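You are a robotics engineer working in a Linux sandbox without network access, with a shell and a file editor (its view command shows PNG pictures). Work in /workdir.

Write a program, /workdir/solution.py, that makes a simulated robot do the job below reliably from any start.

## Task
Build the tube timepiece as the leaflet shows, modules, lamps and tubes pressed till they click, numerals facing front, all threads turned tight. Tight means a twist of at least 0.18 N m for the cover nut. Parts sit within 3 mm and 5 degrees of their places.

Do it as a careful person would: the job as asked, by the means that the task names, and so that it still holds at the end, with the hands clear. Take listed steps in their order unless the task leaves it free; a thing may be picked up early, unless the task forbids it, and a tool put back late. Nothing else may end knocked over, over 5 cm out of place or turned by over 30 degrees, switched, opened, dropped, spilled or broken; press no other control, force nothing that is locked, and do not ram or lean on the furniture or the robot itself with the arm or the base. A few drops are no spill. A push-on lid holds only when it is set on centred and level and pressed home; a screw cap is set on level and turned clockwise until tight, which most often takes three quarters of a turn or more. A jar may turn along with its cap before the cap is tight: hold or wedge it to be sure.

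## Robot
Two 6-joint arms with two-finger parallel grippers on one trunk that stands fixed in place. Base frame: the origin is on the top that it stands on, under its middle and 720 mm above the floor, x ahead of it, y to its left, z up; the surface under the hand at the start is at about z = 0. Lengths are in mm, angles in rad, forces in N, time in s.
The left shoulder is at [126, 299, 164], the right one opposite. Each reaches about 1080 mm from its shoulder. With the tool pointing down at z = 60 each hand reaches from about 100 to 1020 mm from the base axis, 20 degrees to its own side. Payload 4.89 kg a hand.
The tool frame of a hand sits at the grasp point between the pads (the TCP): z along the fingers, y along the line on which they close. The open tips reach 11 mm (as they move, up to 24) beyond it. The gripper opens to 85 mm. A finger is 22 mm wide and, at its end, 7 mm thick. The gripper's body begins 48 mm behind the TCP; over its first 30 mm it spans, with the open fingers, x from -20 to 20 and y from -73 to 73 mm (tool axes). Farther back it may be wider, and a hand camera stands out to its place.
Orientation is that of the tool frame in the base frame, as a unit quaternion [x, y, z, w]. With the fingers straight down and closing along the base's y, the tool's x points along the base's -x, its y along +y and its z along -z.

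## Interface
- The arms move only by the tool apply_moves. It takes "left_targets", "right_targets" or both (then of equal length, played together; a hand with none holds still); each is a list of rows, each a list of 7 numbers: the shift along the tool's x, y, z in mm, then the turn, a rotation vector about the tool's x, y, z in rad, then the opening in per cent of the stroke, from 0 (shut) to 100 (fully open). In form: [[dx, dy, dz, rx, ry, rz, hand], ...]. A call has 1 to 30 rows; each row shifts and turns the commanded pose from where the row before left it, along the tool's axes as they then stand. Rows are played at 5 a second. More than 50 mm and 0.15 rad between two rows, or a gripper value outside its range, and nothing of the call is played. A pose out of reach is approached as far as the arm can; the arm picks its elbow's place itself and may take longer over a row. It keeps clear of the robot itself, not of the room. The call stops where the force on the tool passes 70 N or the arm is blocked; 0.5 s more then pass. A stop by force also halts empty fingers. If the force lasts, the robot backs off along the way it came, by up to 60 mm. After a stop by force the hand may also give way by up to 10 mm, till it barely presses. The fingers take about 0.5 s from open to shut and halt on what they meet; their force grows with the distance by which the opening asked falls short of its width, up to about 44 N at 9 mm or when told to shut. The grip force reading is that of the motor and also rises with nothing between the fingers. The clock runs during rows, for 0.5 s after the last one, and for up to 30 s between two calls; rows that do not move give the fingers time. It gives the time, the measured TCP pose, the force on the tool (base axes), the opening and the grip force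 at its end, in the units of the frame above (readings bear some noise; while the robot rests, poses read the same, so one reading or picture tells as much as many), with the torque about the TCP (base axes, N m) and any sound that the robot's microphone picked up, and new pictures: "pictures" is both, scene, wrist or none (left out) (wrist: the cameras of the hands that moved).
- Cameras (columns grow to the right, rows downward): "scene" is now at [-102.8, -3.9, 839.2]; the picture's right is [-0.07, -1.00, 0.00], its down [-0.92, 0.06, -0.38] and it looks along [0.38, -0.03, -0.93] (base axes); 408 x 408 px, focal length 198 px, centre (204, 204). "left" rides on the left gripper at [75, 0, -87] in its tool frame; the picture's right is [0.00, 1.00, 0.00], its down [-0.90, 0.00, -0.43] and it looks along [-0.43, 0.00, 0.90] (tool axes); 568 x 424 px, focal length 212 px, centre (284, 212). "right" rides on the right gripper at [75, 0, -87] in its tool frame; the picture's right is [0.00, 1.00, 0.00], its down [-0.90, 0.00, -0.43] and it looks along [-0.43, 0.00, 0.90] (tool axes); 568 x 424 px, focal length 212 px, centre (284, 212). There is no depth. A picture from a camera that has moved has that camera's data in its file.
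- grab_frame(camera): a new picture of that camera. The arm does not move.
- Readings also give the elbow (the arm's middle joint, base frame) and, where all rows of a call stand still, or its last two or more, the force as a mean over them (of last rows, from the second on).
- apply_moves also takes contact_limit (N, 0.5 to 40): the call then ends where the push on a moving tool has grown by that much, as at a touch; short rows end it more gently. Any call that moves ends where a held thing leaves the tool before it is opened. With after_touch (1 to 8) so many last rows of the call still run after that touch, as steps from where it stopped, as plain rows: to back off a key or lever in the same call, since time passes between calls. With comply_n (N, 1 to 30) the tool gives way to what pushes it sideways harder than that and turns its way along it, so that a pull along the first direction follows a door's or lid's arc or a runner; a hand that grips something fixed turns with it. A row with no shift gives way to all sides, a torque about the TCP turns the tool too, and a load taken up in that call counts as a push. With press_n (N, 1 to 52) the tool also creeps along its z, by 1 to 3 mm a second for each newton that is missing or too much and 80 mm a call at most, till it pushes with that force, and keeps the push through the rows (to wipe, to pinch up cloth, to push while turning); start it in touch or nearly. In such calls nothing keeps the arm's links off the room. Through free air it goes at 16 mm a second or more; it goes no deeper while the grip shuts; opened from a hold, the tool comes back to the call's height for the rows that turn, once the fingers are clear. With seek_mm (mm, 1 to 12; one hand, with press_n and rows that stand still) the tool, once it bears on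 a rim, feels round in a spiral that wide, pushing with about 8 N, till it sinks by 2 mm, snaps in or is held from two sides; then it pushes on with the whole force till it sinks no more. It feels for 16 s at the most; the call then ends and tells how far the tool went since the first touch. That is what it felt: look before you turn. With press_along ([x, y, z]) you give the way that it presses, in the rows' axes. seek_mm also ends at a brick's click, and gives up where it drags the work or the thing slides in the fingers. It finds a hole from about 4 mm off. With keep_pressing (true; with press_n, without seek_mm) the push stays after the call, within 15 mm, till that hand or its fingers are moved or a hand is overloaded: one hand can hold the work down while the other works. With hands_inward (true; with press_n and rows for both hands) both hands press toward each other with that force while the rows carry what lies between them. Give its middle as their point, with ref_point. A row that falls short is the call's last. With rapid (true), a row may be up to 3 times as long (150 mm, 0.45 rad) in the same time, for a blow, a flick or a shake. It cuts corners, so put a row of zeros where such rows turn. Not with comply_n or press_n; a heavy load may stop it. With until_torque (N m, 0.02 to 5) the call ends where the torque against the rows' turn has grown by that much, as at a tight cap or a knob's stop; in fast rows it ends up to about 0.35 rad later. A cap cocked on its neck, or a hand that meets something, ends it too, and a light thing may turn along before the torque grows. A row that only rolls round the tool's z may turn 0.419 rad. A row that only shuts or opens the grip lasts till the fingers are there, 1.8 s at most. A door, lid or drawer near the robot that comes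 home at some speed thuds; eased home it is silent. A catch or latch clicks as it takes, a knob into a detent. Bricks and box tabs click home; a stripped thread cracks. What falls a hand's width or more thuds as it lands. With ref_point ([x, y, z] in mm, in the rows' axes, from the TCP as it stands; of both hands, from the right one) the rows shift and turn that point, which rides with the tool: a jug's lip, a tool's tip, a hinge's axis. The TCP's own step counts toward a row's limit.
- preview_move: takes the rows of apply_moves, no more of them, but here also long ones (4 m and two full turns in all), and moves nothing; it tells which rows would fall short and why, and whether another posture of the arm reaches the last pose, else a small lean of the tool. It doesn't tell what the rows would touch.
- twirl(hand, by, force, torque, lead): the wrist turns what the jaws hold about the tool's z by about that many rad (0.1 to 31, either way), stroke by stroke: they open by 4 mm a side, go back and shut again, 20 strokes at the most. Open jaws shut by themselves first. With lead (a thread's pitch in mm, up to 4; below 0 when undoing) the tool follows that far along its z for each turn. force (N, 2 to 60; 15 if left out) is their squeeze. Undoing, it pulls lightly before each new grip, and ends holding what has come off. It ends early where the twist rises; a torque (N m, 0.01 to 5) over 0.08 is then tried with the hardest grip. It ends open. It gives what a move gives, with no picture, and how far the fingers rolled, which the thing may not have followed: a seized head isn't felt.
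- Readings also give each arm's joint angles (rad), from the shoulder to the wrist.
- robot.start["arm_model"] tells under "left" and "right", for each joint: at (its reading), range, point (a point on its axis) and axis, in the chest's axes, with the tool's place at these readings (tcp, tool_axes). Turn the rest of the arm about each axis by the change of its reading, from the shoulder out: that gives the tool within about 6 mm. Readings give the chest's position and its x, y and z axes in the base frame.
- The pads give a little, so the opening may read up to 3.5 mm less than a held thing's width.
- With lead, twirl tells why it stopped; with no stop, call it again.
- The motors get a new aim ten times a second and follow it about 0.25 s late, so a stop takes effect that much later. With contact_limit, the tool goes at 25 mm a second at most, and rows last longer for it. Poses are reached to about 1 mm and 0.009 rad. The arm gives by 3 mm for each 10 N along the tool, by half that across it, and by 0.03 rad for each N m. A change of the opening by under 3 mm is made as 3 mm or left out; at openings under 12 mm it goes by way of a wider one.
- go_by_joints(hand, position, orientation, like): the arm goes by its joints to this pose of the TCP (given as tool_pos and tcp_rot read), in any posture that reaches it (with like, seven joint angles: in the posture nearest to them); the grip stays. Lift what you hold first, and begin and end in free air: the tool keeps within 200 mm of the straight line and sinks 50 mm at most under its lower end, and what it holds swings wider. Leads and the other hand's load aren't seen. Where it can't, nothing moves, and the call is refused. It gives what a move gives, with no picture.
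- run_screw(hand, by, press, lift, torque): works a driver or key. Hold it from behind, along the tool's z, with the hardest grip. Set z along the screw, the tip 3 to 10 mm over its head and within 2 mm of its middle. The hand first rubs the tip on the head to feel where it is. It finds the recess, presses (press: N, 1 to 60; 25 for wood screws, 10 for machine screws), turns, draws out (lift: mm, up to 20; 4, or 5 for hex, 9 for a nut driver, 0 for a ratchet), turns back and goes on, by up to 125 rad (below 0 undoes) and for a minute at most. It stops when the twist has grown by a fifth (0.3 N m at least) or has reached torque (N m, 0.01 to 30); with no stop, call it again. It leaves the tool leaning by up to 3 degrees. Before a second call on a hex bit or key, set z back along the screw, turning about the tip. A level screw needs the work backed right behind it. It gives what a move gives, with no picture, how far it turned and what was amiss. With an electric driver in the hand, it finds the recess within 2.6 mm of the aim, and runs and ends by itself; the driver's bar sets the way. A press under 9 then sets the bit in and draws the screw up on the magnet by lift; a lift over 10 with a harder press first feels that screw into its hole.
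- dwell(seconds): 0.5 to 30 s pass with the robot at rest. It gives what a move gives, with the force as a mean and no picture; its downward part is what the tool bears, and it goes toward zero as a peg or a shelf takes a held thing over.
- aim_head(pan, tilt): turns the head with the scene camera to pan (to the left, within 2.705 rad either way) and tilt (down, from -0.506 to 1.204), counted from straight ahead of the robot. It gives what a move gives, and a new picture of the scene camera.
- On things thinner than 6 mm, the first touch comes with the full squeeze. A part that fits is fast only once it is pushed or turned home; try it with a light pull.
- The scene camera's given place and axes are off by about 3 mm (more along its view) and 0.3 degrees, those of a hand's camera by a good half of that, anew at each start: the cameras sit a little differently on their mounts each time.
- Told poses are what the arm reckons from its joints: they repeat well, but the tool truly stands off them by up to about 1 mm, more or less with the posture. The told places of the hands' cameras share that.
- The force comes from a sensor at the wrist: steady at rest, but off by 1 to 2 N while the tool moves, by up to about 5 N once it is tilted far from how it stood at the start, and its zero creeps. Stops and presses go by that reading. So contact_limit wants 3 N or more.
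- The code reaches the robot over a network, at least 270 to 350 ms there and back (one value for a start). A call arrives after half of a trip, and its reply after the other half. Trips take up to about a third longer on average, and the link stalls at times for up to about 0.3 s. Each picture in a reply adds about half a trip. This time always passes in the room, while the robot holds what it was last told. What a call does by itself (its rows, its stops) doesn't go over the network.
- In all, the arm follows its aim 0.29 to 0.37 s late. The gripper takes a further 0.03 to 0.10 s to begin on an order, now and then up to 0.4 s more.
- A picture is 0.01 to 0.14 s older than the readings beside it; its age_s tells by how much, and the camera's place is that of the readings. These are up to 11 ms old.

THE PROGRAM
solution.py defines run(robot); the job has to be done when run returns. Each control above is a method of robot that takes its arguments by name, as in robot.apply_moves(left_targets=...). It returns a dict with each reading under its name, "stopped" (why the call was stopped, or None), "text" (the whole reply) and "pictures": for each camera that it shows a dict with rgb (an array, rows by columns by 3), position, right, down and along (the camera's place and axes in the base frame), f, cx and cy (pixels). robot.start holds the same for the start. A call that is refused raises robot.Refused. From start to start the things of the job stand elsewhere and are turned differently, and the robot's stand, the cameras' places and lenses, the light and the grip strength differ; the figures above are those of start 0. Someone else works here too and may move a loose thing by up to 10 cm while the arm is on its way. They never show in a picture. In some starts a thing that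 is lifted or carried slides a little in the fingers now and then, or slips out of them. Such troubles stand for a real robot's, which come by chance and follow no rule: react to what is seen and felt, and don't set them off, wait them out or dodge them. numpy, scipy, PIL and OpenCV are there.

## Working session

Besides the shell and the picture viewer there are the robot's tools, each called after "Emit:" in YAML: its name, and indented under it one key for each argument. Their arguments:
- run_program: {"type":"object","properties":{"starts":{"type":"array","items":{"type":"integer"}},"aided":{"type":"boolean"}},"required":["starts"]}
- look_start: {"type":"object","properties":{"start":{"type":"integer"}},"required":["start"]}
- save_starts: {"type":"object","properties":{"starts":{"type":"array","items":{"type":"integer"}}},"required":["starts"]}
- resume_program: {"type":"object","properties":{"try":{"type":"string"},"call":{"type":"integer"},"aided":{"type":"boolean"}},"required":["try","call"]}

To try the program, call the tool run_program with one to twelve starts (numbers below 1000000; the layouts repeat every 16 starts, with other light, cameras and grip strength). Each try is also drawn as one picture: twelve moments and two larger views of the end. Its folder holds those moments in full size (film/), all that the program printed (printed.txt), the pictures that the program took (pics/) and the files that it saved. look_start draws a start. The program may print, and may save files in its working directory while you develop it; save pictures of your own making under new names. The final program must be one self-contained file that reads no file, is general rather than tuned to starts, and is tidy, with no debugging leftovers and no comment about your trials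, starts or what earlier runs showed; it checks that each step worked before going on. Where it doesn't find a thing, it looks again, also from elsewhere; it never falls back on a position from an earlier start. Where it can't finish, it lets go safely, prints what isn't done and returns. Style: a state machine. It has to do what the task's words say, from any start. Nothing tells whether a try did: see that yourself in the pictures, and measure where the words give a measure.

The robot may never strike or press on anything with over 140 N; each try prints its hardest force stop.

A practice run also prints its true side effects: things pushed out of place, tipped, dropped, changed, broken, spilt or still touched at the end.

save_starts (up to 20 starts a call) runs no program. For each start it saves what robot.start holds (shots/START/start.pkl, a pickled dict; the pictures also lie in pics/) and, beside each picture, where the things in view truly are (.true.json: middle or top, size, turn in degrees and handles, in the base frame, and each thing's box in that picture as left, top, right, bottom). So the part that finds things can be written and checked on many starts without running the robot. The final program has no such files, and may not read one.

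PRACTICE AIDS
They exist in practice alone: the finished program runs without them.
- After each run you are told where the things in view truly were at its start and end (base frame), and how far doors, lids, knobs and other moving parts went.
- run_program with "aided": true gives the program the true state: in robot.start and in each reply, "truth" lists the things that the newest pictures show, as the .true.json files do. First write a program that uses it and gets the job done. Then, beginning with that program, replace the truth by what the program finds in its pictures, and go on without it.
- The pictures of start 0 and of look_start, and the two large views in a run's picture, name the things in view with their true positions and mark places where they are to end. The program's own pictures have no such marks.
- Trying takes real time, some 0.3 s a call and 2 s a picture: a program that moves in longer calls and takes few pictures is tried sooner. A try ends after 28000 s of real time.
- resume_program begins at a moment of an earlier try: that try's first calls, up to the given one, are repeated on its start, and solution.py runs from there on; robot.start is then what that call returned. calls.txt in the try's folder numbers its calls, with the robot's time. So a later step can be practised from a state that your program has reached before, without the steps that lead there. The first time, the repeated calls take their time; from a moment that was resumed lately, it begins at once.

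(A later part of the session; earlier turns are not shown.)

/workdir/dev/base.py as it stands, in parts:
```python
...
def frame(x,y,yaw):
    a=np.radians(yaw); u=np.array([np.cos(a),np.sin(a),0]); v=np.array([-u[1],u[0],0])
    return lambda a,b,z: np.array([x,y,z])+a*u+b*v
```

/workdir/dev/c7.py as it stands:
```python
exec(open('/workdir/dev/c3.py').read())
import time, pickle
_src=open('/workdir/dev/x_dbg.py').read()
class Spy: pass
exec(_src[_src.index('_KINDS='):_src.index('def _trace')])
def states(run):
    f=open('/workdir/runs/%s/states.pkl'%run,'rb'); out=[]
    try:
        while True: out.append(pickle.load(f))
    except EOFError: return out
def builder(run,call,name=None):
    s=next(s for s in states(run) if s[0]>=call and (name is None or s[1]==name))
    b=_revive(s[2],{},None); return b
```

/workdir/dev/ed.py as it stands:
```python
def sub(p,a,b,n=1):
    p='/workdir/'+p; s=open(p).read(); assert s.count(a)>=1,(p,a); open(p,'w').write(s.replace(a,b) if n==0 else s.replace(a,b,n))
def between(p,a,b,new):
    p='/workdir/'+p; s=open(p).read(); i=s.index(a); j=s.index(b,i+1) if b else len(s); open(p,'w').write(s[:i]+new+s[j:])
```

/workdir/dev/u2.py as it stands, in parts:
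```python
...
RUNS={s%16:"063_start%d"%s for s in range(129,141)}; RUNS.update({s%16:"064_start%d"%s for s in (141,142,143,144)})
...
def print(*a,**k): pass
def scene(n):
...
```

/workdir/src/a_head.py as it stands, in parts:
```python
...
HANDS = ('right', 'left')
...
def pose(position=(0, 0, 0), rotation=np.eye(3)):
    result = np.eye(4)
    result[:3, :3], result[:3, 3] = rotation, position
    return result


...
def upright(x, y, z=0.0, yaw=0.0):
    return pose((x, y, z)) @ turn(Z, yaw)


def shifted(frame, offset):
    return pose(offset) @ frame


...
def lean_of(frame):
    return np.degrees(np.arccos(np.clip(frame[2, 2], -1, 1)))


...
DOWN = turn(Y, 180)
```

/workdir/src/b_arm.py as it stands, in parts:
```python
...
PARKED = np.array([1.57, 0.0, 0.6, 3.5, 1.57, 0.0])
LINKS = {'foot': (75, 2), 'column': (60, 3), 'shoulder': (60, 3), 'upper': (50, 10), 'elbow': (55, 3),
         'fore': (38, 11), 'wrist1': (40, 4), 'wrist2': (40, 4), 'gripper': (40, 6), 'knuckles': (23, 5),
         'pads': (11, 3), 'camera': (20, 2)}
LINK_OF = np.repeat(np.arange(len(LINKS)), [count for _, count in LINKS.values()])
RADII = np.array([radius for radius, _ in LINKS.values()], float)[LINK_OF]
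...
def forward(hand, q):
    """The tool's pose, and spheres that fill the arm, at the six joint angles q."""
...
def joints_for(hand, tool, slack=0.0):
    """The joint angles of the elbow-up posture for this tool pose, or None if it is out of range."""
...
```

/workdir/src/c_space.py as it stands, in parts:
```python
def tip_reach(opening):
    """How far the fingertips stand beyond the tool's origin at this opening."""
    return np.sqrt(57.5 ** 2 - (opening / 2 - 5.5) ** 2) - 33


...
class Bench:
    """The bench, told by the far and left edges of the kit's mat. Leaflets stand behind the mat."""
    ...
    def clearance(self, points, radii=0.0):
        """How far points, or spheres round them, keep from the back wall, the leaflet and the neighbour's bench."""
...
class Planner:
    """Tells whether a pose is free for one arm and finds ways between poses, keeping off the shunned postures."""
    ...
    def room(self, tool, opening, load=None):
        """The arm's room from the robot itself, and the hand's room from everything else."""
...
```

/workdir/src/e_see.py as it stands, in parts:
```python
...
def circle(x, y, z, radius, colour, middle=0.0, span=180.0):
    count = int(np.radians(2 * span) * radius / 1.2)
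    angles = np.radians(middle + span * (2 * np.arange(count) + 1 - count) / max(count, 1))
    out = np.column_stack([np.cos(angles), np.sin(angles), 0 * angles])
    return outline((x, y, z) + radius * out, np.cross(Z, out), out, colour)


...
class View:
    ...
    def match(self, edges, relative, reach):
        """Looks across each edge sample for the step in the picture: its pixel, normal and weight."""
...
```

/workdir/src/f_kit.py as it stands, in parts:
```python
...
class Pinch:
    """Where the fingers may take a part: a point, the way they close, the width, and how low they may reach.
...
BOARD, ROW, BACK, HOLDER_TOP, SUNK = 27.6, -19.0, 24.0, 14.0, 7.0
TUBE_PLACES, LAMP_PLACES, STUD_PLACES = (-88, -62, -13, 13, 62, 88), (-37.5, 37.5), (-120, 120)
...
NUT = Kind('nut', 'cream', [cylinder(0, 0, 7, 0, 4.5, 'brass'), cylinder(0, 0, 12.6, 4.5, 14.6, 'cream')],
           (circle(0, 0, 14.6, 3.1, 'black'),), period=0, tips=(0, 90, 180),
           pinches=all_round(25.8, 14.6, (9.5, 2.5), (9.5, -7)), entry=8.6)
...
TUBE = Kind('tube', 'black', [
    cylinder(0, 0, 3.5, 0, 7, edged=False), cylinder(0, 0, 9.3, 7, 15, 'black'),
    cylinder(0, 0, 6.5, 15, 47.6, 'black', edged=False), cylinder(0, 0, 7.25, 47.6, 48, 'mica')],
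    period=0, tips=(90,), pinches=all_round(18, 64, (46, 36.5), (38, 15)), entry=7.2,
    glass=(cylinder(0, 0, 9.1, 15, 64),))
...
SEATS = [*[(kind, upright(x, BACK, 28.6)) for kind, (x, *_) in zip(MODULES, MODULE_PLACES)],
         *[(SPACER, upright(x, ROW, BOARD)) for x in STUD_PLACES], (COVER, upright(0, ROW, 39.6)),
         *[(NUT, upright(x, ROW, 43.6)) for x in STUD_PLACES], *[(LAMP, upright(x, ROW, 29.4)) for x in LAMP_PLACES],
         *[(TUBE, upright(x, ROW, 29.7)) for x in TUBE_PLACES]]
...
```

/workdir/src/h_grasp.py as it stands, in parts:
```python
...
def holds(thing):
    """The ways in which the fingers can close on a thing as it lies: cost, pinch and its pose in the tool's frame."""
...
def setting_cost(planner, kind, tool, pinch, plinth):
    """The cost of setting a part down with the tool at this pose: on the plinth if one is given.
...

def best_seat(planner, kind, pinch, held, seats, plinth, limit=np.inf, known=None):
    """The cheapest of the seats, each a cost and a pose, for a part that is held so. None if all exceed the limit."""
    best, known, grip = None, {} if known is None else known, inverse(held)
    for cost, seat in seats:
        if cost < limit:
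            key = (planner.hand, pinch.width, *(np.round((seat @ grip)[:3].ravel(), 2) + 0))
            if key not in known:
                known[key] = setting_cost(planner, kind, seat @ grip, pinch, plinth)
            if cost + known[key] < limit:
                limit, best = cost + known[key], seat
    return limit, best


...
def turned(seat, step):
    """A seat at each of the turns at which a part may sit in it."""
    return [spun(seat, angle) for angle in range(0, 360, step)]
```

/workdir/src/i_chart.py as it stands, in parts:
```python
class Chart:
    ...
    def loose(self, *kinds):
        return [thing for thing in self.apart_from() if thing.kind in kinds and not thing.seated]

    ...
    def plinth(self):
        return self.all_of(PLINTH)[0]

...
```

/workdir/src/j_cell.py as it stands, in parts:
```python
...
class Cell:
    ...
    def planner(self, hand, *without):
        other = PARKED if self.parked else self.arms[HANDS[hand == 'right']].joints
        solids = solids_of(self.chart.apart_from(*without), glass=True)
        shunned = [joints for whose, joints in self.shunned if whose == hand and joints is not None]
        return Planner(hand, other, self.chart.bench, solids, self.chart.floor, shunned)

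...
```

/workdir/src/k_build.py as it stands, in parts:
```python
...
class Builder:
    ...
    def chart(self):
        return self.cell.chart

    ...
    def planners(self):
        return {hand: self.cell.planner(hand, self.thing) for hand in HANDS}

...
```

```bash
cd /workdir && cat src/b_arm.py | sed -n 1,3p >/dev/null; sed -n '/^class Arm/,$p' src/d_body.py | cut -c1-125; sed -n 102,112p src/f_kit.py; sed -n '/^class Pinch/,/^class Kind/p' src/f_kit.py | head -32
```

```text
class Arm:
    """One arm. It keeps track of the pose that it was last told to take."""
    GIVE = 0.35

    def __init__(self, robot, hand):
        self.robot, self.hand, self.reply = robot, hand, robot.start
        self.aim = self.measured
        self.opening = min(self.gap, 85.0)
        self.heard = []

    @property
    def measured(self):
        return told_pose(self.reply, self.hand)

    @property
    def joints(self):
        return np.delete(self.reply[self.hand + '_joint angles'], 2)

    @property
    def gap(self):
        return self.reply[self.hand + '_finger_gap']

    @property
    def force(self):
        return np.array(self.reply[self.hand + '_ft_force'])

    @property
    def twist(self):
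        return self.reply[self.hand + '_torque'][2]

    @property
    def clicked(self):
        """Whether the last that was heard is a part snapping in, and not one popping out."""
        return self.heard[-1:] == ['snap']

    def rows(self, path):
        rows = []
        for start, goal in zip([self.aim, *path], path):
            step = inverse(start) @ goal
            spin = Rotation.from_matrix(step[:3, :3]).as_rotvec()
            rows.append([*step[:3, 3].tolist(), *spin.tolist(), float(min(self.opening / 0.85, 100))])
        return {self.hand + '_targets': rows}

    def play(self, path, **options):
        """Plays the poses as rows. Returns why the arm stopped short, or None."""
        for first in range(0, len(path), 30):
            batch = path[first:first + 30]
            self.reply = self.robot.apply_moves(**self.rows(batch), **options)
            self.heard += re.findall('snap|pop', ' '.join(re.findall('heard: (.*)', self.reply['text'])))
            stop = self.reply['stopped']
            if stop and 'measured one' in stop:
                self.aim = self.measured
            elif stop:
                self.aim = self.nearest([self.aim, *batch])
            else:
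                self.aim = batch[-1]
            if stop:
                return stop
        return None

    def nearest(self, path):
        fine = [tool for a, b in zip(path, path[1:]) for tool in [a, *straight(a, b, 0.25, 0.25)]]
        measured = self.measured
        return min(fine, key=lambda tool: distance(tool, measured) + angle_between(tool, measured))

    def near_aim(self, tolerance):
        return distance(self.aim, self.measured) < tolerance and angle_between(self.aim, self.measured) < tolerance / 2

    def follow(self, path):
        """Goes along a path through free air and makes sure that it got there."""
        stop = self.play(path)
        if not stop and not self.near_aim(3):
            print('      lag',(self.measured-self.aim)[:3,3],angle_between(self.aim,self.measured),len(path))  #D
            stop = self.rest(2)
        if not stop and not self.near_aim(3) and self.near_aim(15):
            print('      off',(self.measured-self.aim)[:3,3],angle_between(self.aim,self.measured))  #D
            self.settle(self.aim)
        if stop or not self.near_aim(3):
            self.aim = self.measured
            raise Trouble(f'the {self.hand} arm stopped short: {stop or "it was held back"}')

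    def line(self, goal, step=40.0):
        self.follow(straight(self.aim, goal, step))

    def rest(self, rows=1, **options):
        return self.play([self.aim] * rows, **options)

    def grip(self, opening):
        self.opening = opening
        self.rest()
        return self.gap

    def feel(self, goal, force=4.0, step=1.5):
        """Moves straight toward the goal until it touches. Returns whether it touched."""
        return bool(self.play(straight(self.aim, goal, step), contact_limit=force))

    def press(self, force):
        """Pushes straight down and keeps the push. The hand gives way to what a former push has put on it sideways."""
        yielded = shifted(self.aim, 0.2 * self.force * (1, 1, 0) * (self.force[2] > 10))
        self.push([yielded] * 5, force)

    def push(self, path, force, **options):
        """Plays the poses with a downward push. Returns whether the arm stopped short."""
        stop = self.play(path, press_n=force, press_along=(-self.aim[2, :3]).tolist(), **options)
        self.aim = shifted(self.aim, ((self.measured - self.aim)[2, 3] - self.GIVE * max(self.force[2], 0)) * Z)
        return bool(stop)

    def ease(self):
        """Takes the push off without leaving the touch."""
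        for _ in range(3):
            before = self.force[2]
            self.play([pose(self.measured[:3, 3], self.aim[:3, :3])] * 2)
            if before - self.force[2] < 5:
                return

    def settle(self, tool):
        """Takes a nearby pose as an absolute aim, which ends any doubt about the pose last told."""
        q = joints_for(self.hand, tool)
        like = np.insert(self.joints if q is None else q, 2, 0).tolist()
        try:
            self.reply = self.robot.go_by_joints(hand=self.hand, position=tool[:3, 3].tolist(), like=like,
                                                 orientation=Rotation.from_matrix(tool[:3, :3]).as_quat().tolist())
            self.aim = self.measured if self.reply['stopped'] else tool
        except self.robot.Refused:
            self.play(straight(self.aim, tool, 40))
            self.aim = self.aim if self.near_aim(3) else self.measured

    def balks_at(self, path, beyond=()):
        """The first pose of a path, or of the stops beyond it, that the robot finds out of reach; else None."""
        stops = [*path[::-1 - len(path) // (30 - len(beyond))][::-1], *beyond]
        try:
            short = stops and re.search(r'fall short: row (\d+)', self.robot.preview_move(**self.rows(stops))['text'])
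        except self.robot.Refused:
            return None
        return stops[int(short[1]) - 1] if short else None
PLINTH = Kind('plinth', 'green', [
    block(0, 0, 272, 90, 0, 26, 'wood', edged=False), block(0, 0, 262, 80, 26, BOARD, 'green'),
    *[block(x, BACK, pad, 28.5, BOARD, BOARD + 0.1, colour) for x, colour, pad, _ in MODULE_PLACES],
    *[block(x, BACK, socket, 11.4, BOARD, 35.6, 'dark') for x, _, _, socket in MODULE_PLACES],
    *[cylinder(x, ROW, 11, BOARD, 36.6, 'white') for x in TUBE_PLACES],
    *[cylinder(x, ROW, 7, BOARD, 36.2, 'white') for x in LAMP_PLACES],
    *[cylinder(x, ROW, 3, BOARD, 51.6, edged=False) for x in STUD_PLACES]],
    (*[circle(x, ROW, 36.6, 3.9, 'black', 90, 140) for x in TUBE_PLACES],
     *[circle(x, ROW, 36.2, 2.5, 'black') for x in LAMP_PLACES]))
SUPPLY = module('supply module', 'red', 50, 33,
                [block(12, 0, 16, 16, 8.6, 17, 'metal'), cylinder(-8, 2, 5, 8.6, 18.6, 'metal')],
class Pinch:
    """Where the fingers may take a part: a point, the way they close, the width, and how low they may reach.

    One that is not firm serves only to set the part down elsewhere. A rough one takes it however it comes.
    To let go, the fingers open by the play.
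    """
    point: tuple
    azimuth: float
    width: float
    floor: float
    cost: float = 0.0
    firm: bool = True
    elevation: float = 0.0
    rough: bool = False
    play: float = 9.0

    @property
    def release(self):
        return self.width + self.play


@dataclass(eq=False)
class Kind:
```

```bash
cd /workdir && sleep 420; wc -l dev/u2.out; grep "FAIL\|noroute\|Error" dev/u2.out | sed 's/detour[0-9] [a-z]*\(x[0-9]\)\?; //g' | cut -c1-130; echo; grep -v FAIL dev/u2.out | grep -c "own-"; grep -v FAIL dev/u2.out | grep "own-[0-9][0-9]\|own-[6-9]" | cut -c1-130
```

```text
299 dev/u2.out
15 L15 (87,169,124) m[121 113 456] 71s FAIL loop nut 7
24 L8 (100,138,-32) m[125 179 465] 82s FAIL loop nut 6
95 L15 (113,115,-37) m[115 189 438] 65s FAIL loop nut 6
106 L10 (143,254,-130) m[150 126 541] 76s lean36 spacer; stroke 90; FAIL loop tube 11
128 L0 (193,210,-55) m[233 112 522] 65s FAIL loop nut 6
159 L15 (105,75,-50) m[ 84 212 375] 63s own-5 cover 5; FAIL loop nut 6
214 L6 (102,164,-9) m[133 202 538] 67s FAIL loop nut 6
257 L1 (133,105,165) m[ 90 242 481] 70s FAIL loop nut 7
263 L7 (170,182,129) m[202 120 495] 72s FAIL loop nut 7
270 L14 (160,191,-72) m[166 112 478] 76s own-0 spacer 3; FAIL loop nut 6
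287 L15 (103,139,172) m[107 227 514] 66s FAIL loop nut 7

11
18 L2 (142,219,161) m[208 120 587] 28s own-7 nut 7; stroke 75; detour0 tube
31 L15 (95,-159,62) m[113 441 120] 22s own-8 nut 6; stroke 75
194 L2 (196,258,-140) m[182 166 560] 14s own-7 tube 13
210 L2 (137,223,-156) m[131 166 548] 14s own-7 tube 13
230 L6 (112,-38,-110) m[ 73 320 243] 9s own-12 cover 5
234 L10 (135,160,157) m[155 169 520] 25s lean36 spacer; own-10 tube 14
307 L3 (177,194,-91) m[144 116 484] 12s own-6 nut 6; stroke 75
```

```bash
cd /workdir && cat > dev/u4.py <<'E'
exec(open('/workdir/dev/u2.py').read().split("if __name__")[0])
B=Bench(442,470); PL=[Planner(h,PARKED,B,[],0,[]) for h in HANDS]
def nut_room(F):
    out=[]
    for x in STUD_PLACES:
        best=-99
        for P in PL:
            r=np.array([P.room(F@upright(x,ROW,54,a)@DOWN,0)[0] for a in range(0,360,30)])
            best=max(best,np.min([np.roll(r,k) for k in range(4)],0).max())
        out.append(best)
    return min(out)
def row_room(F,xs,sw):
    return min(max(min(P.room(F@upright(x,ROW,60,yaw+a)@DOWN,0)[0] for a in (-sw,0,sw)) for P in PL for yaw in (0,180)) for x in xs)
R=[]
for l in open('/workdir/dev/u2.out'):
    m=re.match(r'(\d+) L\d+ \((\S+),(\S+),(\S+)\)',l); F=upright(float(m[2]),float(m[3]),0,float(m[4]))
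    R.append((m[1],'FAIL' if 'FAIL' in l else 'own' if 'own-' in l else '',F))
for k in range(16): R.append(('real%d'%k,'REAL',builder(RUNS[k],0,'choose').chart.plinth.frame))
T=[(n,tag,round(nut_room(F)),round(row_room(F,TUBE_PLACES,24)),round(row_room(F,STUD_PLACES,45))) for n,tag,F in R]
for tag in ('FAIL','own','REAL'): builtins.print(tag,' '.join('%s:%d/%d/%d'%(t[0],*t[2:]) for t in T if t[1]==tag))
ok=np.array([t[2:] for t in T if t[1]==''])
for th in (-14,-5,0,3,6,10): builtins.print(th,(ok<th).mean(0).round(3))
E
OMP_NUM_THREADS=1 python3 dev/u4.py
```

```text
FAIL 15:-14/2/-29 24:4/9/6 95:7/13/8 106:-1/-21/-13 128:-24/15/-29 159:11/-2/13 214:11/12/13 257:11/19/13 263:-17/20/-24 270:-34/20/-25 287:7/8/9
own 18:-14/-19/-26 31:-20/15/-24 129:-8/32/-13 136:15/-6/10 154:40/28/41 168:5/1/7 194:48/17/34 210:19/17/19 230:17/-8/18 234:38/32/24 307:-11/4/-27
REAL real0:0/13/-3 real1:54/49/49 real2:8/21/1 real3:54/54/54 real4:54/52/54 real5:8/19/9 real6:35/21/25 real7:30/29/24 real8:54/41/54 real9:52/54/53 real10:46/32/35 real11:54/54/54 real12:54/11/48 real13:54/54/54 real14:28/24/22 real15:25/24/20
-14 [0.   0.   0.02]
-5 [0.03 0.03 0.06]
0 [0.06 0.05 0.09]
3 [0.08 0.06 0.14]
6 [0.11 0.09 0.17]
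10 [0.18 0.11 0.21]
```

```bash
cd /workdir && cat > dev/u5.py <<'E'
exec(open('/workdir/dev/u2.py').read().split("if __name__")[0])
for n,s in ((24,6),(95,6),(159,6),(214,6),(257,7),(287,7)):
    b,m=scene(n); c=b.chart; F=c.plinth.frame@SEATS[s][1]; builtins.print(n,F[:2,3].round(),c.bench.left)
    for h in HANDS:
        P=b.cell.planner(h); r=np.array([[P.room(F@upright(0,0,z,a)@DOWN,34) for a in range(0,360,30)] for z in (11,66)])
        builtins.print('  ',h[0],'own',r[0,:,0].round().astype(int),'hover',r[1,:,0].round().astype(int),'th',r[0,:,1].max().round())
E
OMP_NUM_THREADS=1 python3 dev/u5.py; sed -n '/^class Bench/,/^class Clutter/p' src/c_space.py | head -40
```

```text
24 [-12. 186.] 420.0
   r own [ -2  -2  -2  -2  -2  -2  -2  -2  -2  -2 -99  -2] hover [  1   1   1   1   1   1   1   1   1   1 -99   1] th 4.0
   l own [4 4 4 4 4 4 4 4 4 4 4 4] hover [22 22 22 22 22  9 22 22 22 22 19 18] th -15.0
95 [  5. 172.] 420.0
   r own [ -3  -3  -3  -3  -3  -3  -3  -3  -3  -3 -99  -3] hover [  1   1   1   1   1   1   1   1   1   1 -99   1] th 4.0
   l own [  7   7   7   7   7 -99   7   7   7   7   7   7] hover [ 24  24  24  24  24 -99  24  24  24  24  24  24] th 4.0
159 [ 13. 155.] 420.0
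   r own [-8 -8 -8 -8 -8 -8 -8 -8 -8 -8 -8 -8] hover [-3 -3 -3 -3 -3 -3 -3 -3 -3 -3 -3 -3] th 4.0
   l own [11 11 11 11 11  5 11 11 11 11 11 11] hover [28 28 28 28 27  5 28 28 28 28 28 28] th 4.0
214 [-20. 164.] 464.0
   r own [-23 -23 -23 -23 -23 -23 -23 -23 -23 -99 -23 -23] hover [-20 -20 -20 -20 -20 -20 -20 -20 -20 -99 -20 -20] th -99.0
   l own [11 11 11 11  1 11 11 11 11 11 11 11] hover [27 27 27 23  1 27 27 27 27 27 27 27] th 4.0
257 [ 22. 154.] 424.0
   r own [ -3  -3  -3 -99  -3  -3  -3  -3  -3  -3  -3  -3] hover [  2   2   2 -99   2   2   2   2   2   2   2   2] th 4.0
   l own [ 11  11  11  11  11  11  11  11  11  11 -99  11] hover [ 28  28  28  28  28  28  28  28  28  28 -99  28] th 4.0
287 [-13. 175.] 420.0
   r own [-11 -11 -11 -99 -11 -11 -11 -11 -11 -11 -11 -11] hover [ -8  -8  -8 -99  -8  -8  -8  -8  -8  -8  -8  -8] th 4.0
   l own [  7   7   7   7   7   7   7   7   7   7 -99   7] hover [ 24  24  24  24  24  24  24  24  24  24 -99  24] th 4.0
class Bench:
    """The bench, told by the far and left edges of the kit's mat. Leaflets stand behind the mat."""
    far: float
    left: float

    def clearance(self, points, radii=0.0):
        """How far points, or spheres round them, keep from the back wall, the leaflet and the neighbour's bench."""
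        x, y, z = (points + np.outer(radii, (1, 1, -1))).T
        lean = 5 + 0.5 * np.maximum(points[:, 2] - radii / 4, 0)
        beside_leaflet = np.abs(points[:, 1] - self.left + 520) > 170 - radii
        behind = np.maximum(self.far + np.where(beside_leaflet, np.minimum(lean, 40), lean) - x, z - 275)
        over_neighbour = np.minimum(np.minimum(z - 230, self.far - 50 - x), self.left + 230 - y)
        return min(behind.min(), np.maximum(self.left + 135 - y, over_neighbour).min())

    def holds(self, points, margin=0):
        """Which points lie over the part of the bench that belongs to this kit."""
        x, y = points[..., 0], points[..., 1]
        return ((x > -40 - margin) & (x < self.far + 15 + margin)
                & (y > self.left - MAT_LENGTH - 130 - margin) & (y < self.left + 120 + margin))

    def on_mat(self, points):
        return ((np.abs(points[..., 0] - self.far + MAT_DEPTH / 2) < MAT_DEPTH / 2)
                & (np.abs(points[..., 1] - self.left + MAT_LENGTH / 2) < MAT_LENGTH / 2))


class Planner:
    """Tells whether a pose is free for one arm and finds ways between poses, keeping off the shunned postures."""
    LOW_LINKS = LINK_OF >= list(LINKS).index('wrist1')
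    BULK = LOW_LINKS & (LINK_OF != list(LINKS).index('pads'))
    CHANCE = np.random.default_rng(0)

    def __init__(self, hand, other_joints, bench, solids, floor=0.0, shunned=()):
        self.hand, self.bench, self.clutter, self.floor = hand, bench, Clutter(solids), floor
        self.shunned = np.reshape(shunned, (-1, 6))
        self.others = forward(HANDS[hand == 'right'], other_joints)[1]

    def room(self, tool, opening, load=None):
        """The arm's room from the robot itself, and the hand's room from everything else."""
        q = joints_for(self.hand, tool)
        if q is None:
```

```bash
cd /workdir && cat > dev/u5.py <<'E'
exec(open('/workdir/dev/u2.py').read().split("if __name__")[0])
for n,s in ((24,6),(95,6),(159,6),(214,6),(257,7),(287,7)):
    b,m=scene(n); c=b.chart; F=c.plinth.frame@SEATS[s][1]; P=b.cell.planner('left'); o=[]
    for z in (11,21,41,66):
        tool=F@upright(0,0,z,0)@DOWN; q=joints_for('left',tool); S=forward('left',q)[1]
        w=[c.bench.clearance(S[i:i+1],RADII[i:i+1]) for i in range(len(S))]; i=np.argmin(w)
        o.append('%.0f(%s %s)'%(P.room(tool,34)[1],list(LINKS)[LINK_OF[i]],S[i].round()))
    builtins.print(n,F[:2,3].round(),c.bench.left,*o)
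E
OMP_NUM_THREADS=1 python3 dev/u5.py
```

```text
24 [-12. 186.] 420.0 -15(elbow [-23. 610. 536.]) -27(elbow [-27. 622. 529.]) -46(elbow [-32. 641. 516.]) -64(elbow [-37. 659. 503.])
95 [  5. 172.] 420.0 4(elbow [-28. 588. 546.]) -5(elbow [-32. 600. 539.]) -25(elbow [-39. 620. 527.]) -43(elbow [-46. 638. 514.])
159 [ 13. 155.] 420.0 4(elbow [-19. 560. 558.]) 14(elbow [-24. 572. 553.]) 2(elbow [-31. 593. 542.]) -18(elbow [-39. 613. 530.])
214 [-20. 164.] 464.0 4(elbow [ -1. 570. 558.]) 14(elbow [ -4. 583. 552.]) 17(elbow [ -9. 605. 542.]) 14(elbow [-14. 625. 530.])
257 [ 22. 154.] 424.0 4(elbow [-24. 557. 558.]) 14(elbow [-29. 570. 553.]) 8(elbow [-37. 591. 542.]) -12(elbow [-45. 611. 530.])
287 [-13. 175.] 420.0 4(elbow [-14. 591. 547.]) -8(elbow [-17. 603. 541.]) -29(elbow [-22. 624. 529.]) -48(elbow [-28. 643. 516.])
```

```bash
cd /workdir && sed -n '/def look_at/,/def calibrate/p' src/j_cell.py | cut -c1-125; sed -n '/def measure/,/^$/p' src/i_chart.py | cut -c1-125; sed -n 1,14p dev/x_cdrop.py | cut -c1-200; grep -n "def run\|def _trace\|^class \|^def " dev/x_dbg.py
```

```text
    def look_at(self, target, reach=NEAR, slant=20, earlier=(), side=None, hands=HANDS):
        """A picture of the target, or None. It is taken slant degrees from overhead, from a given side if
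        there is one, and else from another direction than the earlier cameras."""
        def dislike(eye):
            ways = [(other - target) / np.linalg.norm(other - target) for other in (eye, *earlier)]
            if side is not None:
                return abs(wrap(np.degrees(np.arctan2(ways[0][1], ways[0][0])) - side))
            return sum(3 * max(40 - np.degrees(np.arccos(min(ways[0] @ way, 1))), 0) for way in ways[1:])

        hands = [self.arm.hand] if self.chart.load else hands
        for hand, tool in itertools.islice(self.vantages(hands, np.array(target, float), reach, slant, dislike), 3):
            try:
                self.go(hand, tool)
                return self.shoot()
            except Trouble as trouble:
                print(f'{trouble}; trying another place to look from')
        return None

    def measure_afresh(self, host):
        """Looks at the plinth or the holder from up to three sides, till it shows well."""
        host.touched, eyes = True, []
        while host.touched and len(eyes) < 3 and (shot := self.look_at(host.middle, 220, 20, eyes)):
            eyes.append(shot.picture['position'])
            self.chart.measure(host, self.view(shot), afresh=True)
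        if host.touched:
            raise Trouble(f'the {host.kind.name} does not show')

    def calibrate(self, hand):
    def measure(self, host, view, afresh=False):
        """Brings the plinth or the holder, with all that sits on it, to where a view shows it, if it shows well.


_drops={}; _rng=[None]
_travel=Cell.travel
def travel(self,arm,*stops):
    b=_builder[0]; c=self.chart; key=len(b.open)
    if not(c and c.load and len(stops)>1 and b.seat is not None and _drops.get(key,0)<DROPS.get(c.load.kind,0)): return _travel(self,arm,*stops)
    path=self.way(arm,stops,c.load_points)
    path=[tool for start, goal in zip([arm.aim, *path], path) for tool in straight(start, goal, 23.5, 8.1)]
    if len(path)<4: return arm.follow(path)
    _drops[key]=_drops.get(key,0)+1; k=int(_rng[0].integers(int(LATE*len(path)),len(path)))
    path=path+[path[-1]]*3
    if k>24: arm.play(path[:k-20]); path=path[k-20:]; k=20
    rows=arm.rows(path[:k+3])
    for r in rows[arm.hand+'_targets'][k:]: r[6]=min((b.grasp.pinch.width+14)/0.85,100)
7:def print(*a,**k): builtins.print(*a,file=_log,flush=True)
8:def pack(solids): return [(s.frame,s.half,s.radius) for s in solids]
10:def shoot(self):
23:def _plain(o,memo):
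33:def _revive(o,memo,robot):
42:def _trace(name):
59:class Spy:
72:def run(robot):
```

```bash
cd /workdir && sed -n '/def measure/,/def find/p' src/i_chart.py | head -32 | cut -c1-125; sed -n 42,90p dev/x_dbg.py | cut -c1-220; tail -12 dev/x_cdrop.py | cut -c1-200
```

```text
    def measure(self, host, view, afresh=False):
        """Brings the plinth or the holder, with all that sits on it, to where a view shows it, if it shows well.

        Afresh it is looked for all over the view. Else the holder goes by its holes, as shadows blur its outline.
        """
        solids = solids_of([thing for thing in self.things if thing is not host], glass=True)
        frame = upright(*host.frame[:2, 3], 0, yaw_of(host.frame))
        frame, share = (find_again(view, self.bench, host.kind, frame, solids) if afresh
                        else home_in([view], PLINTH if host.kind is PLINTH else HOLDER_HOLES, frame, LEVEL, solids))
        print('      host %.2f'%share,(frame-host.frame)[:3,3],'%.1f'%wrap(yaw_of(frame)-yaw_of(host.frame)),'afresh'*afresh)
        if share > SURE:
            change, host.touched = frame @ inverse(host.frame), False
            for thing in self.things:
                if thing is host or thing.seated and host.kind is PLINTH:
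                    thing.frame = change @ thing.frame

    def free_slots(self, kind, *without):
        """The places in the holder in which no part of this kind is known to stand."""
        slots = [holder.frame @ pose(slot) for holder in self.all_of(TUBE_HOLDER) for slot in SLOTS[kind]]
        parts = [thing for thing in self.apart_from(*without) if thing.kind is kind]
        return [slot for slot in slots if all(distance(slot, part.frame) > 20 for part in parts)]

    def best_of(self, views, kind, frames):
        """The thing that comes of the rough pose that fits best, which is also tried further along its length."""
        searches, solids = self.searches(views), solids_of(self.apart_from())
        best = max((judge(searches, kind, frame, solids) for frame in frames), key=lambda thing: thing.merit)
        others = [judge(searches, kind, best.frame @ pose(x * X), solids) for x in (-26, -13, -5, 5, 13, 26)]
        return max(best, *others, key=lambda thing: thing.merit)

    def rests(self, cover):
        """Whether the cover is on its rest, or touches the bench or something on it without reaching into it."""
        if lean_of(cover.frame) < 1.3 and abs(cover.frame[2, 3] - REST_TOP) < 3:
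def _trace(name):
    f=getattr(Builder,name)
    def g(self):
        t0=time.process_time()
        pickle.dump((_calls[0],name,_plain(self,{})),_states); _states.flush()
        if 'STOP' in globals() and STOP(self,name): print('STOP'); self.open=[]; return None
        try: return f(self)
        finally:
            th=self.thing; x=''
            if name in('survey',): x='; '.join('%s %s y%.0f t%.0f m%.2f'%(t.kind.name[:8],t.frame[:3,3].round(),yaw_of(t.frame),lean_of(t.frame),t.merit) for t in self.chart.things)
            if name in('locate','read_tube'): x='%s %s y%.0f t%.0f m%.2f'%(th.kind.name,th.frame[:3,3],yaw_of(th.frame),lean_of(th.frame),th.merit)
            if name[:4]=='plan' and self.grasp and self.open: G=self.grasp; x='%s seat %s cost %.0f lean %.0f/%.0f open %.0f'%(G.hand,self.seat,G.cost,lean_of(th.frame@inverse(G.held)@DOWN),lean_of(self.place@inverse(G.h
            if name not in('choose','bring','align','set_in','release','press_home','fetch','face_front'): print('['+name+']','t',self.arm.reply['time_s'],'call',_calls[0],'cpu %.1f'%(time.process_time()-t0),x)
    g.__name__=name; setattr(Builder,name,g)
for _n in 'prepare survey choose search locate read_tube plan plan_detour plan_turn plan_rough plan_anew fetch slide take back_out bring align press_board set_down set_in press_home face_front screw release check recover
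_calls=[0]; _truth=[None]; _builder=[None]
_names={SUPPLY:'supply module',CONTROLLER:'controller module',TIMEKEEPER:'timekeeper module',SPACER:'cover spacer',COVER:'clock cover',NUT:'cover nut',LAMP:'dot lamp',TUBE:'digit tube'}
class Spy:
    def __init__(s,r): s.r=r; s.start=r.start; s.Refused=r.Refused
    def __getattr__(s,n):
        def f(**k):
            _calls[0]+=1
            try: rep=getattr(s.r,n)(**k); t=rep['text']
            except s.Refused as e:
                pickle.dump((_calls[0],n,k,{'text':'REFUSED %s'%e}),_raw); print('      ! REFUSED',n,_calls[0],e); raise
            pickle.dump((_calls[0],n,k,{a:b for a,b in rep.items() if a not in('pictures','truth')}),_raw); _raw.flush()
            if n!='preview_move' and (rep.get('stopped') and 'force on the tool changed' not in rep['stopped'] or 'heard' in t): print('      !',n,_calls[0],rep.get('stopped'),re.findall(r'heard: (.*)',t))
            if k.get('pictures') and rep.get('truth'): _truth[0]=rep['truth']['things'] if isinstance(rep['truth'],dict) and 'things' in rep['truth'] else rep['truth']
            return rep
        return f
def run(robot):
    if 'SNAP' not in globals(): _builder[0]=Builder(Spy(robot))
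    try:
        if 'SNAP' in globals():
            call,name,plain=pickle.loads(__import__('base64').b64decode(SNAP)); b=_builder[0]=_revive(plain,{},Spy(robot)); _calls[0]=call
            if 'patch' in globals(): name=patch(b) or name
            b.prepare,first=(lambda: (b.__dict__.pop('prepare'),getattr(b,name))[1]),None
        _builder[0].run()
    except Exception: print(traceback.format_exc()[-2500:]); builtins.print(traceback.format_exc()[-200:])
        self.open.pop(0); self.patience=PATIENCE; self.failed=[]; self.thing=self.thing if self.thing in self.chart.things else self.chart.plinth
        return self.choose
    return r
Builder.attempt=attempt
_shoot2=Cell.shoot; _seen=[None]
def shoot2(self):
    s=_shoot2(self); b=_builder[0]
    if _truth[0] and b.open and not self.chart.load and not self.chart.floor:
        T=[(t['centre'],t['yaw'],t['tilt']) for t in _truth[0] if t['name']==_names[b.kind] and all(np.linalg.norm(t['centre']-u.middle)>6 for u in self.chart.all_of(b.kind))]
        if T and T!=_seen[0]: print('      UNCHARTED',b.kind.name,T); _seen[0]=T
    return s
Cell.shoot=shoot2
```

```bash
cd /workdir && python3 - <<'E'
exec(open('/workdir/dev/ed.py').read())
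sub('src/h_grasp.py','''def best_seat(planner,''','''def reach_cost(planners, plinth):
    """The cost of working with an upright hand on the least handy nut or tube of a plinth that stands so."""
    return max(min(setting_cost(planner, kind, tool, kind.pinches[0], plinth) for planner in planners.values()
                   for tool in turned(plinth @ seat @ pose(kind.pinches[0].point) @ DOWN, 45 if kind is NUT else 180))
               for kind, seat in SEATS if kind in (NUT, TUBE))


def best_seat(planner,''')
sub('src/f_kit.py','''     *[circle(x, ROW, 36.2, 2.5, 'black') for x in LAMP_PLACES]))
''','''     *[circle(x, ROW, 36.2, 2.5, 'black') for x in LAMP_PLACES]),
    pinches=(Pinch((0, BACK, 33), 90, 11.4, BOARD + 1),))
''')
E
cat dev/lib.py | head -5 | cut -c1-200; wc -l dev/u2.out; cat > dev/u6.py <<'E'
exec(open('/workdir/dev/u2.py').read().split("if __name__")[0])
L={int(l.split()[0]):l for l in open('/workdir/dev/u2.out')}
def f(n):
    if n<0: b=builder(RUNS[-n-1],0,'choose'); b.cell.parked=set(HANDS); tag='REAL'
    else: b,_=scene(n); tag='FAIL' if 'FAIL' in L[n] else 'own' if 'own-' in L[n] else 'str' if 'stroke' in L[n] else ''
    b.thing=b.chart.plinth; t0=time.time(); c=reach_cost(b.planners(),b.thing.frame)
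    return n if n>=0 else -n-1,tag,c,time.time()-t0
with Pool(2) as p: T=p.map(f,list(range(-16,0))+sorted(L))
for tag in ('REAL','FAIL','own','str'): builtins.print(tag,' '.join('%d:%.0f'%(t[0],t[2]) for t in T if t[1]==tag))
ok=np.array([t[2] for t in T if t[1]==''])
builtins.print([(th,int((ok>th).sum())) for th in (40,50,60,70,80,100,1e5)],len(ok),max(t[3] for t in T))
E
OMP_NUM_THREADS=1 python3 dev/u6.py
```

```text
import glob,pickle,sys,json,os
for f in sorted(glob.glob('/workdir/src/*.py')): exec(compile(open(f).read(),f,'exec'))
np.set_printoptions(precision=2,suppress=True,linewidth=200)
def save(name,im): cv2.imwrite('/workdir/view/'+name+'.png',np.ascontiguousarray(np.clip(im,0,255).astype(np.uint8)[...,::-1]))
MOUNT0=pose((75,0,-87),np.array([[0,-np.cos(.4443),-np.sin(.4443)],[1,0,0],[0,-np.sin(.4443),np.cos(.4443)]]))
314 dev/u2.out
REAL 15:30 14:29 13:25 12:27 11:29 10:29 9:30 8:28 7:29 6:24 5:34 4:25 3:28 2:62 1:29 0:84
FAIL 15:inf 24:inf 95:inf 106:inf 128:inf 159:inf 214:32 257:inf 263:inf 270:inf 287:inf 314:inf
own 18:inf 31:inf 129:inf 136:48 154:30 168:41 194:30 210:30 230:56 234:29 307:inf
str 25:82 26:103 30:inf 103:31 119:101 139:inf 147:112 162:inf 174:inf 186:111 187:inf 198:96 203:inf 208:87 209:inf 223:88 229:inf 248:72 251:inf 281:inf 282:82 290:90 306:inf 319:74
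[(40, 32), (50, 28), (60, 25), (70, 14), (80, 8), (100, 0), (100000.0, 0)] 267 0.9859552383422852
```

```bash
cd /workdir && cat > dev/u5.py <<'E'
exec(open('/workdir/dev/u2.py').read().split("if __name__")[0])
b,m=scene(214); c=b.chart; F=c.plinth.frame@SEATS[6][1]; P=b.cell.planner('left')
for z in (9.5,11,12,13,15):
  builtins.print(z,[round(setting_cost(P,NUT,F@upright(0,0,z,a)@DOWN,NUT.pinches[0],c.plinth.frame),0) for a in range(0,360,45)])
th=c.loose(NUT)[0]; builtins.print({round(h[2][2,3],1) for h in holds(th) if h[1].firm and lean_of(h[2]@DOWN)<1})
for z in (0,10,30,55): builtins.print(np.round(P.room(F@upright(0,0,z+22,0)@DOWN,34)))
E
OMP_NUM_THREADS=1 python3 dev/u5.py; pgrep -f u2.py | wc -l
```

```text
9.5 [np.float64(inf), np.float64(96.0), np.float64(inf), np.float64(inf), np.float64(inf), np.float64(90.0), np.float64(inf), np.float64(inf)]
11 [np.float64(inf), np.float64(94.0), np.float64(inf), np.float64(inf), np.float64(inf), np.float64(88.0), np.float64(inf), np.float64(inf)]
12 [np.float64(inf), np.float64(93.0), np.float64(inf), np.float64(inf), np.float64(inf), np.float64(88.0), np.float64(inf), np.float64(inf)]
13 [np.float64(inf), np.float64(93.0), np.float64(inf), np.float64(inf), np.float64(inf), np.float64(87.0), np.float64(inf), np.float64(inf)]
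15 [np.float64(inf), np.float64(92.0), np.float64(inf), np.float64(inf), np.float64(inf), np.float64(86.0), np.float64(inf), np.float64(inf)]
{np.float64(26.5)}
[14. 14.]
[17. 14.]
[23. 25.]
[31.  6.]
3
```

```bash
cd /workdir && pkill -f u2.py; python3 - <<'E'
exec(open('/workdir/dev/ed.py').read())
sub('src/h_grasp.py','''    return max(min(setting_cost(planner, kind, tool, kind.pinches[0], plinth) for planner in planners.values()
                   for tool in turned(plinth @ seat @ pose(kind.pinches[0].point) @ DOWN, 45 if kind is NUT else 180))
               for kind, seat in SEATS if kind in (NUT, TUBE))
''','''    def cost(kind, seat):
        pinch = kind.pinches[0]
        tool = shifted(plinth @ seat @ pose(pinch.point) @ DOWN, (tip_reach(pinch.width) - 5) * Z)
        return min(setting_cost(planner, kind, other, pinch, plinth)
                   for planner in planners.values() for other in turned(tool, 45 if kind is NUT else 180))

    return max(cost(kind, seat) for kind, seat in SEATS if kind in (NUT, TUBE))
''')
E
OMP_NUM_THREADS=1 python3 dev/u6.py
```

```text
REAL 15:30 14:29 13:25 12:27 11:29 10:29 9:30 8:28 7:29 6:24 5:27 4:25 3:28 2:36 1:29 0:25
FAIL 15:inf 24:inf 95:inf 106:inf 128:inf 159:inf 214:inf 257:inf 263:inf 270:inf 287:inf 314:inf
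own 18:inf 31:inf 129:92 136:30 154:30 168:39 194:30 210:30 230:24 234:29 307:129 330:inf
str 25:69 26:79 30:82 103:30 119:76 139:105 147:76 162:84 174:inf 186:96 187:132 198:68 203:inf 208:73 209:98 223:71 229:65 248:60 251:inf 281:85 282:72 290:70 306:86 319:61
[(40, 10), (50, 3), (60, 3), (70, 2), (80, 0), (100, 0), (100000.0, 0)] 270 0.8330013751983643
```

```bash
cd /workdir && sed -n '/^def robot_solids/,/^$/p' src/*.py | cut -c1-125; grep -n "class Blocked" -A2 src/*.py; sed -n '/def points/,/^$/p' src/f_kit.py; sed -n '/^class Clutter/,/^class Bench\|^@dataclass/p' src/c_space.py | head -24
```

```text
def robot_solids(joints, looking=None):
    """The mast and both arms, but for the hand whose camera is looking."""
    solids = [cylinder(0, 0, 48, 0, 60), block(-30, 0, 160, 60, 60, 100), rod(MAST[3, :3], MAST[-6, :3], 32)]
    for hand in HANDS:
        spheres = forward(hand, joints[hand])[1]
        solids.append(cylinder(*spheres[0, :2], 77, 0, 50))
        for link in range(1, list(LINKS).index('gripper') if hand == looking else len(LINKS)):
            solids.append(rod(*spheres[LINK_OF == link][[0, -1]], RADII[LINK_OF == link][0] + 6))
    return solids

src/d_body.py:9:class Blocked(Trouble):
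src/d_body.py-10-    """The arm has no way to where it should go; it has not moved."""
src/d_body.py-11-
    def points(self):
        return np.vstack([solid.points() for solid in (*self.solids, *self.glass)])

class Clutter:
    """Distances from points to a set of solids."""

    def __init__(self, solids, hollow=False):
        solids = list(solids) or [block(0, 0, 1, 1, -100, -99)]
        frames = np.array([inverse(solid.frame) for solid in solids])
        self.axes, self.offsets = frames[:, :3, :3].transpose(0, 2, 1), frames[:, None, :3, 3]
        self.radii = np.array([solid.radius for solid in solids])[:, None]
        self.half = np.array([solid.half for solid in solids])[:, None]
        self.bores = [(index, *bore) for index, solid in enumerate(solids) for bore in solid.bores] if hollow else []

    def distances(self, points):
        local = points @ self.axes + self.offsets
        beyond = np.abs(local) - self.half
        x, y = beyond[..., 0] + self.radii, beyond[..., 1] + self.radii
        side = np.hypot(np.maximum(x, 0), np.maximum(y, 0)) + np.minimum(np.maximum(x, y), 0) - self.radii
        for index, place, radius in self.bores:
            side[index] = np.maximum(side[index], radius - np.hypot(local[index, :, 0] - place, local[index, :, 1]))
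        z = beyond[..., 2]
        return (np.hypot(np.maximum(side, 0), np.maximum(z, 0)) + np.minimum(np.maximum(side, z), 0)).min(0)


MAT_DEPTH, MAT_LENGTH = 218, 900
```

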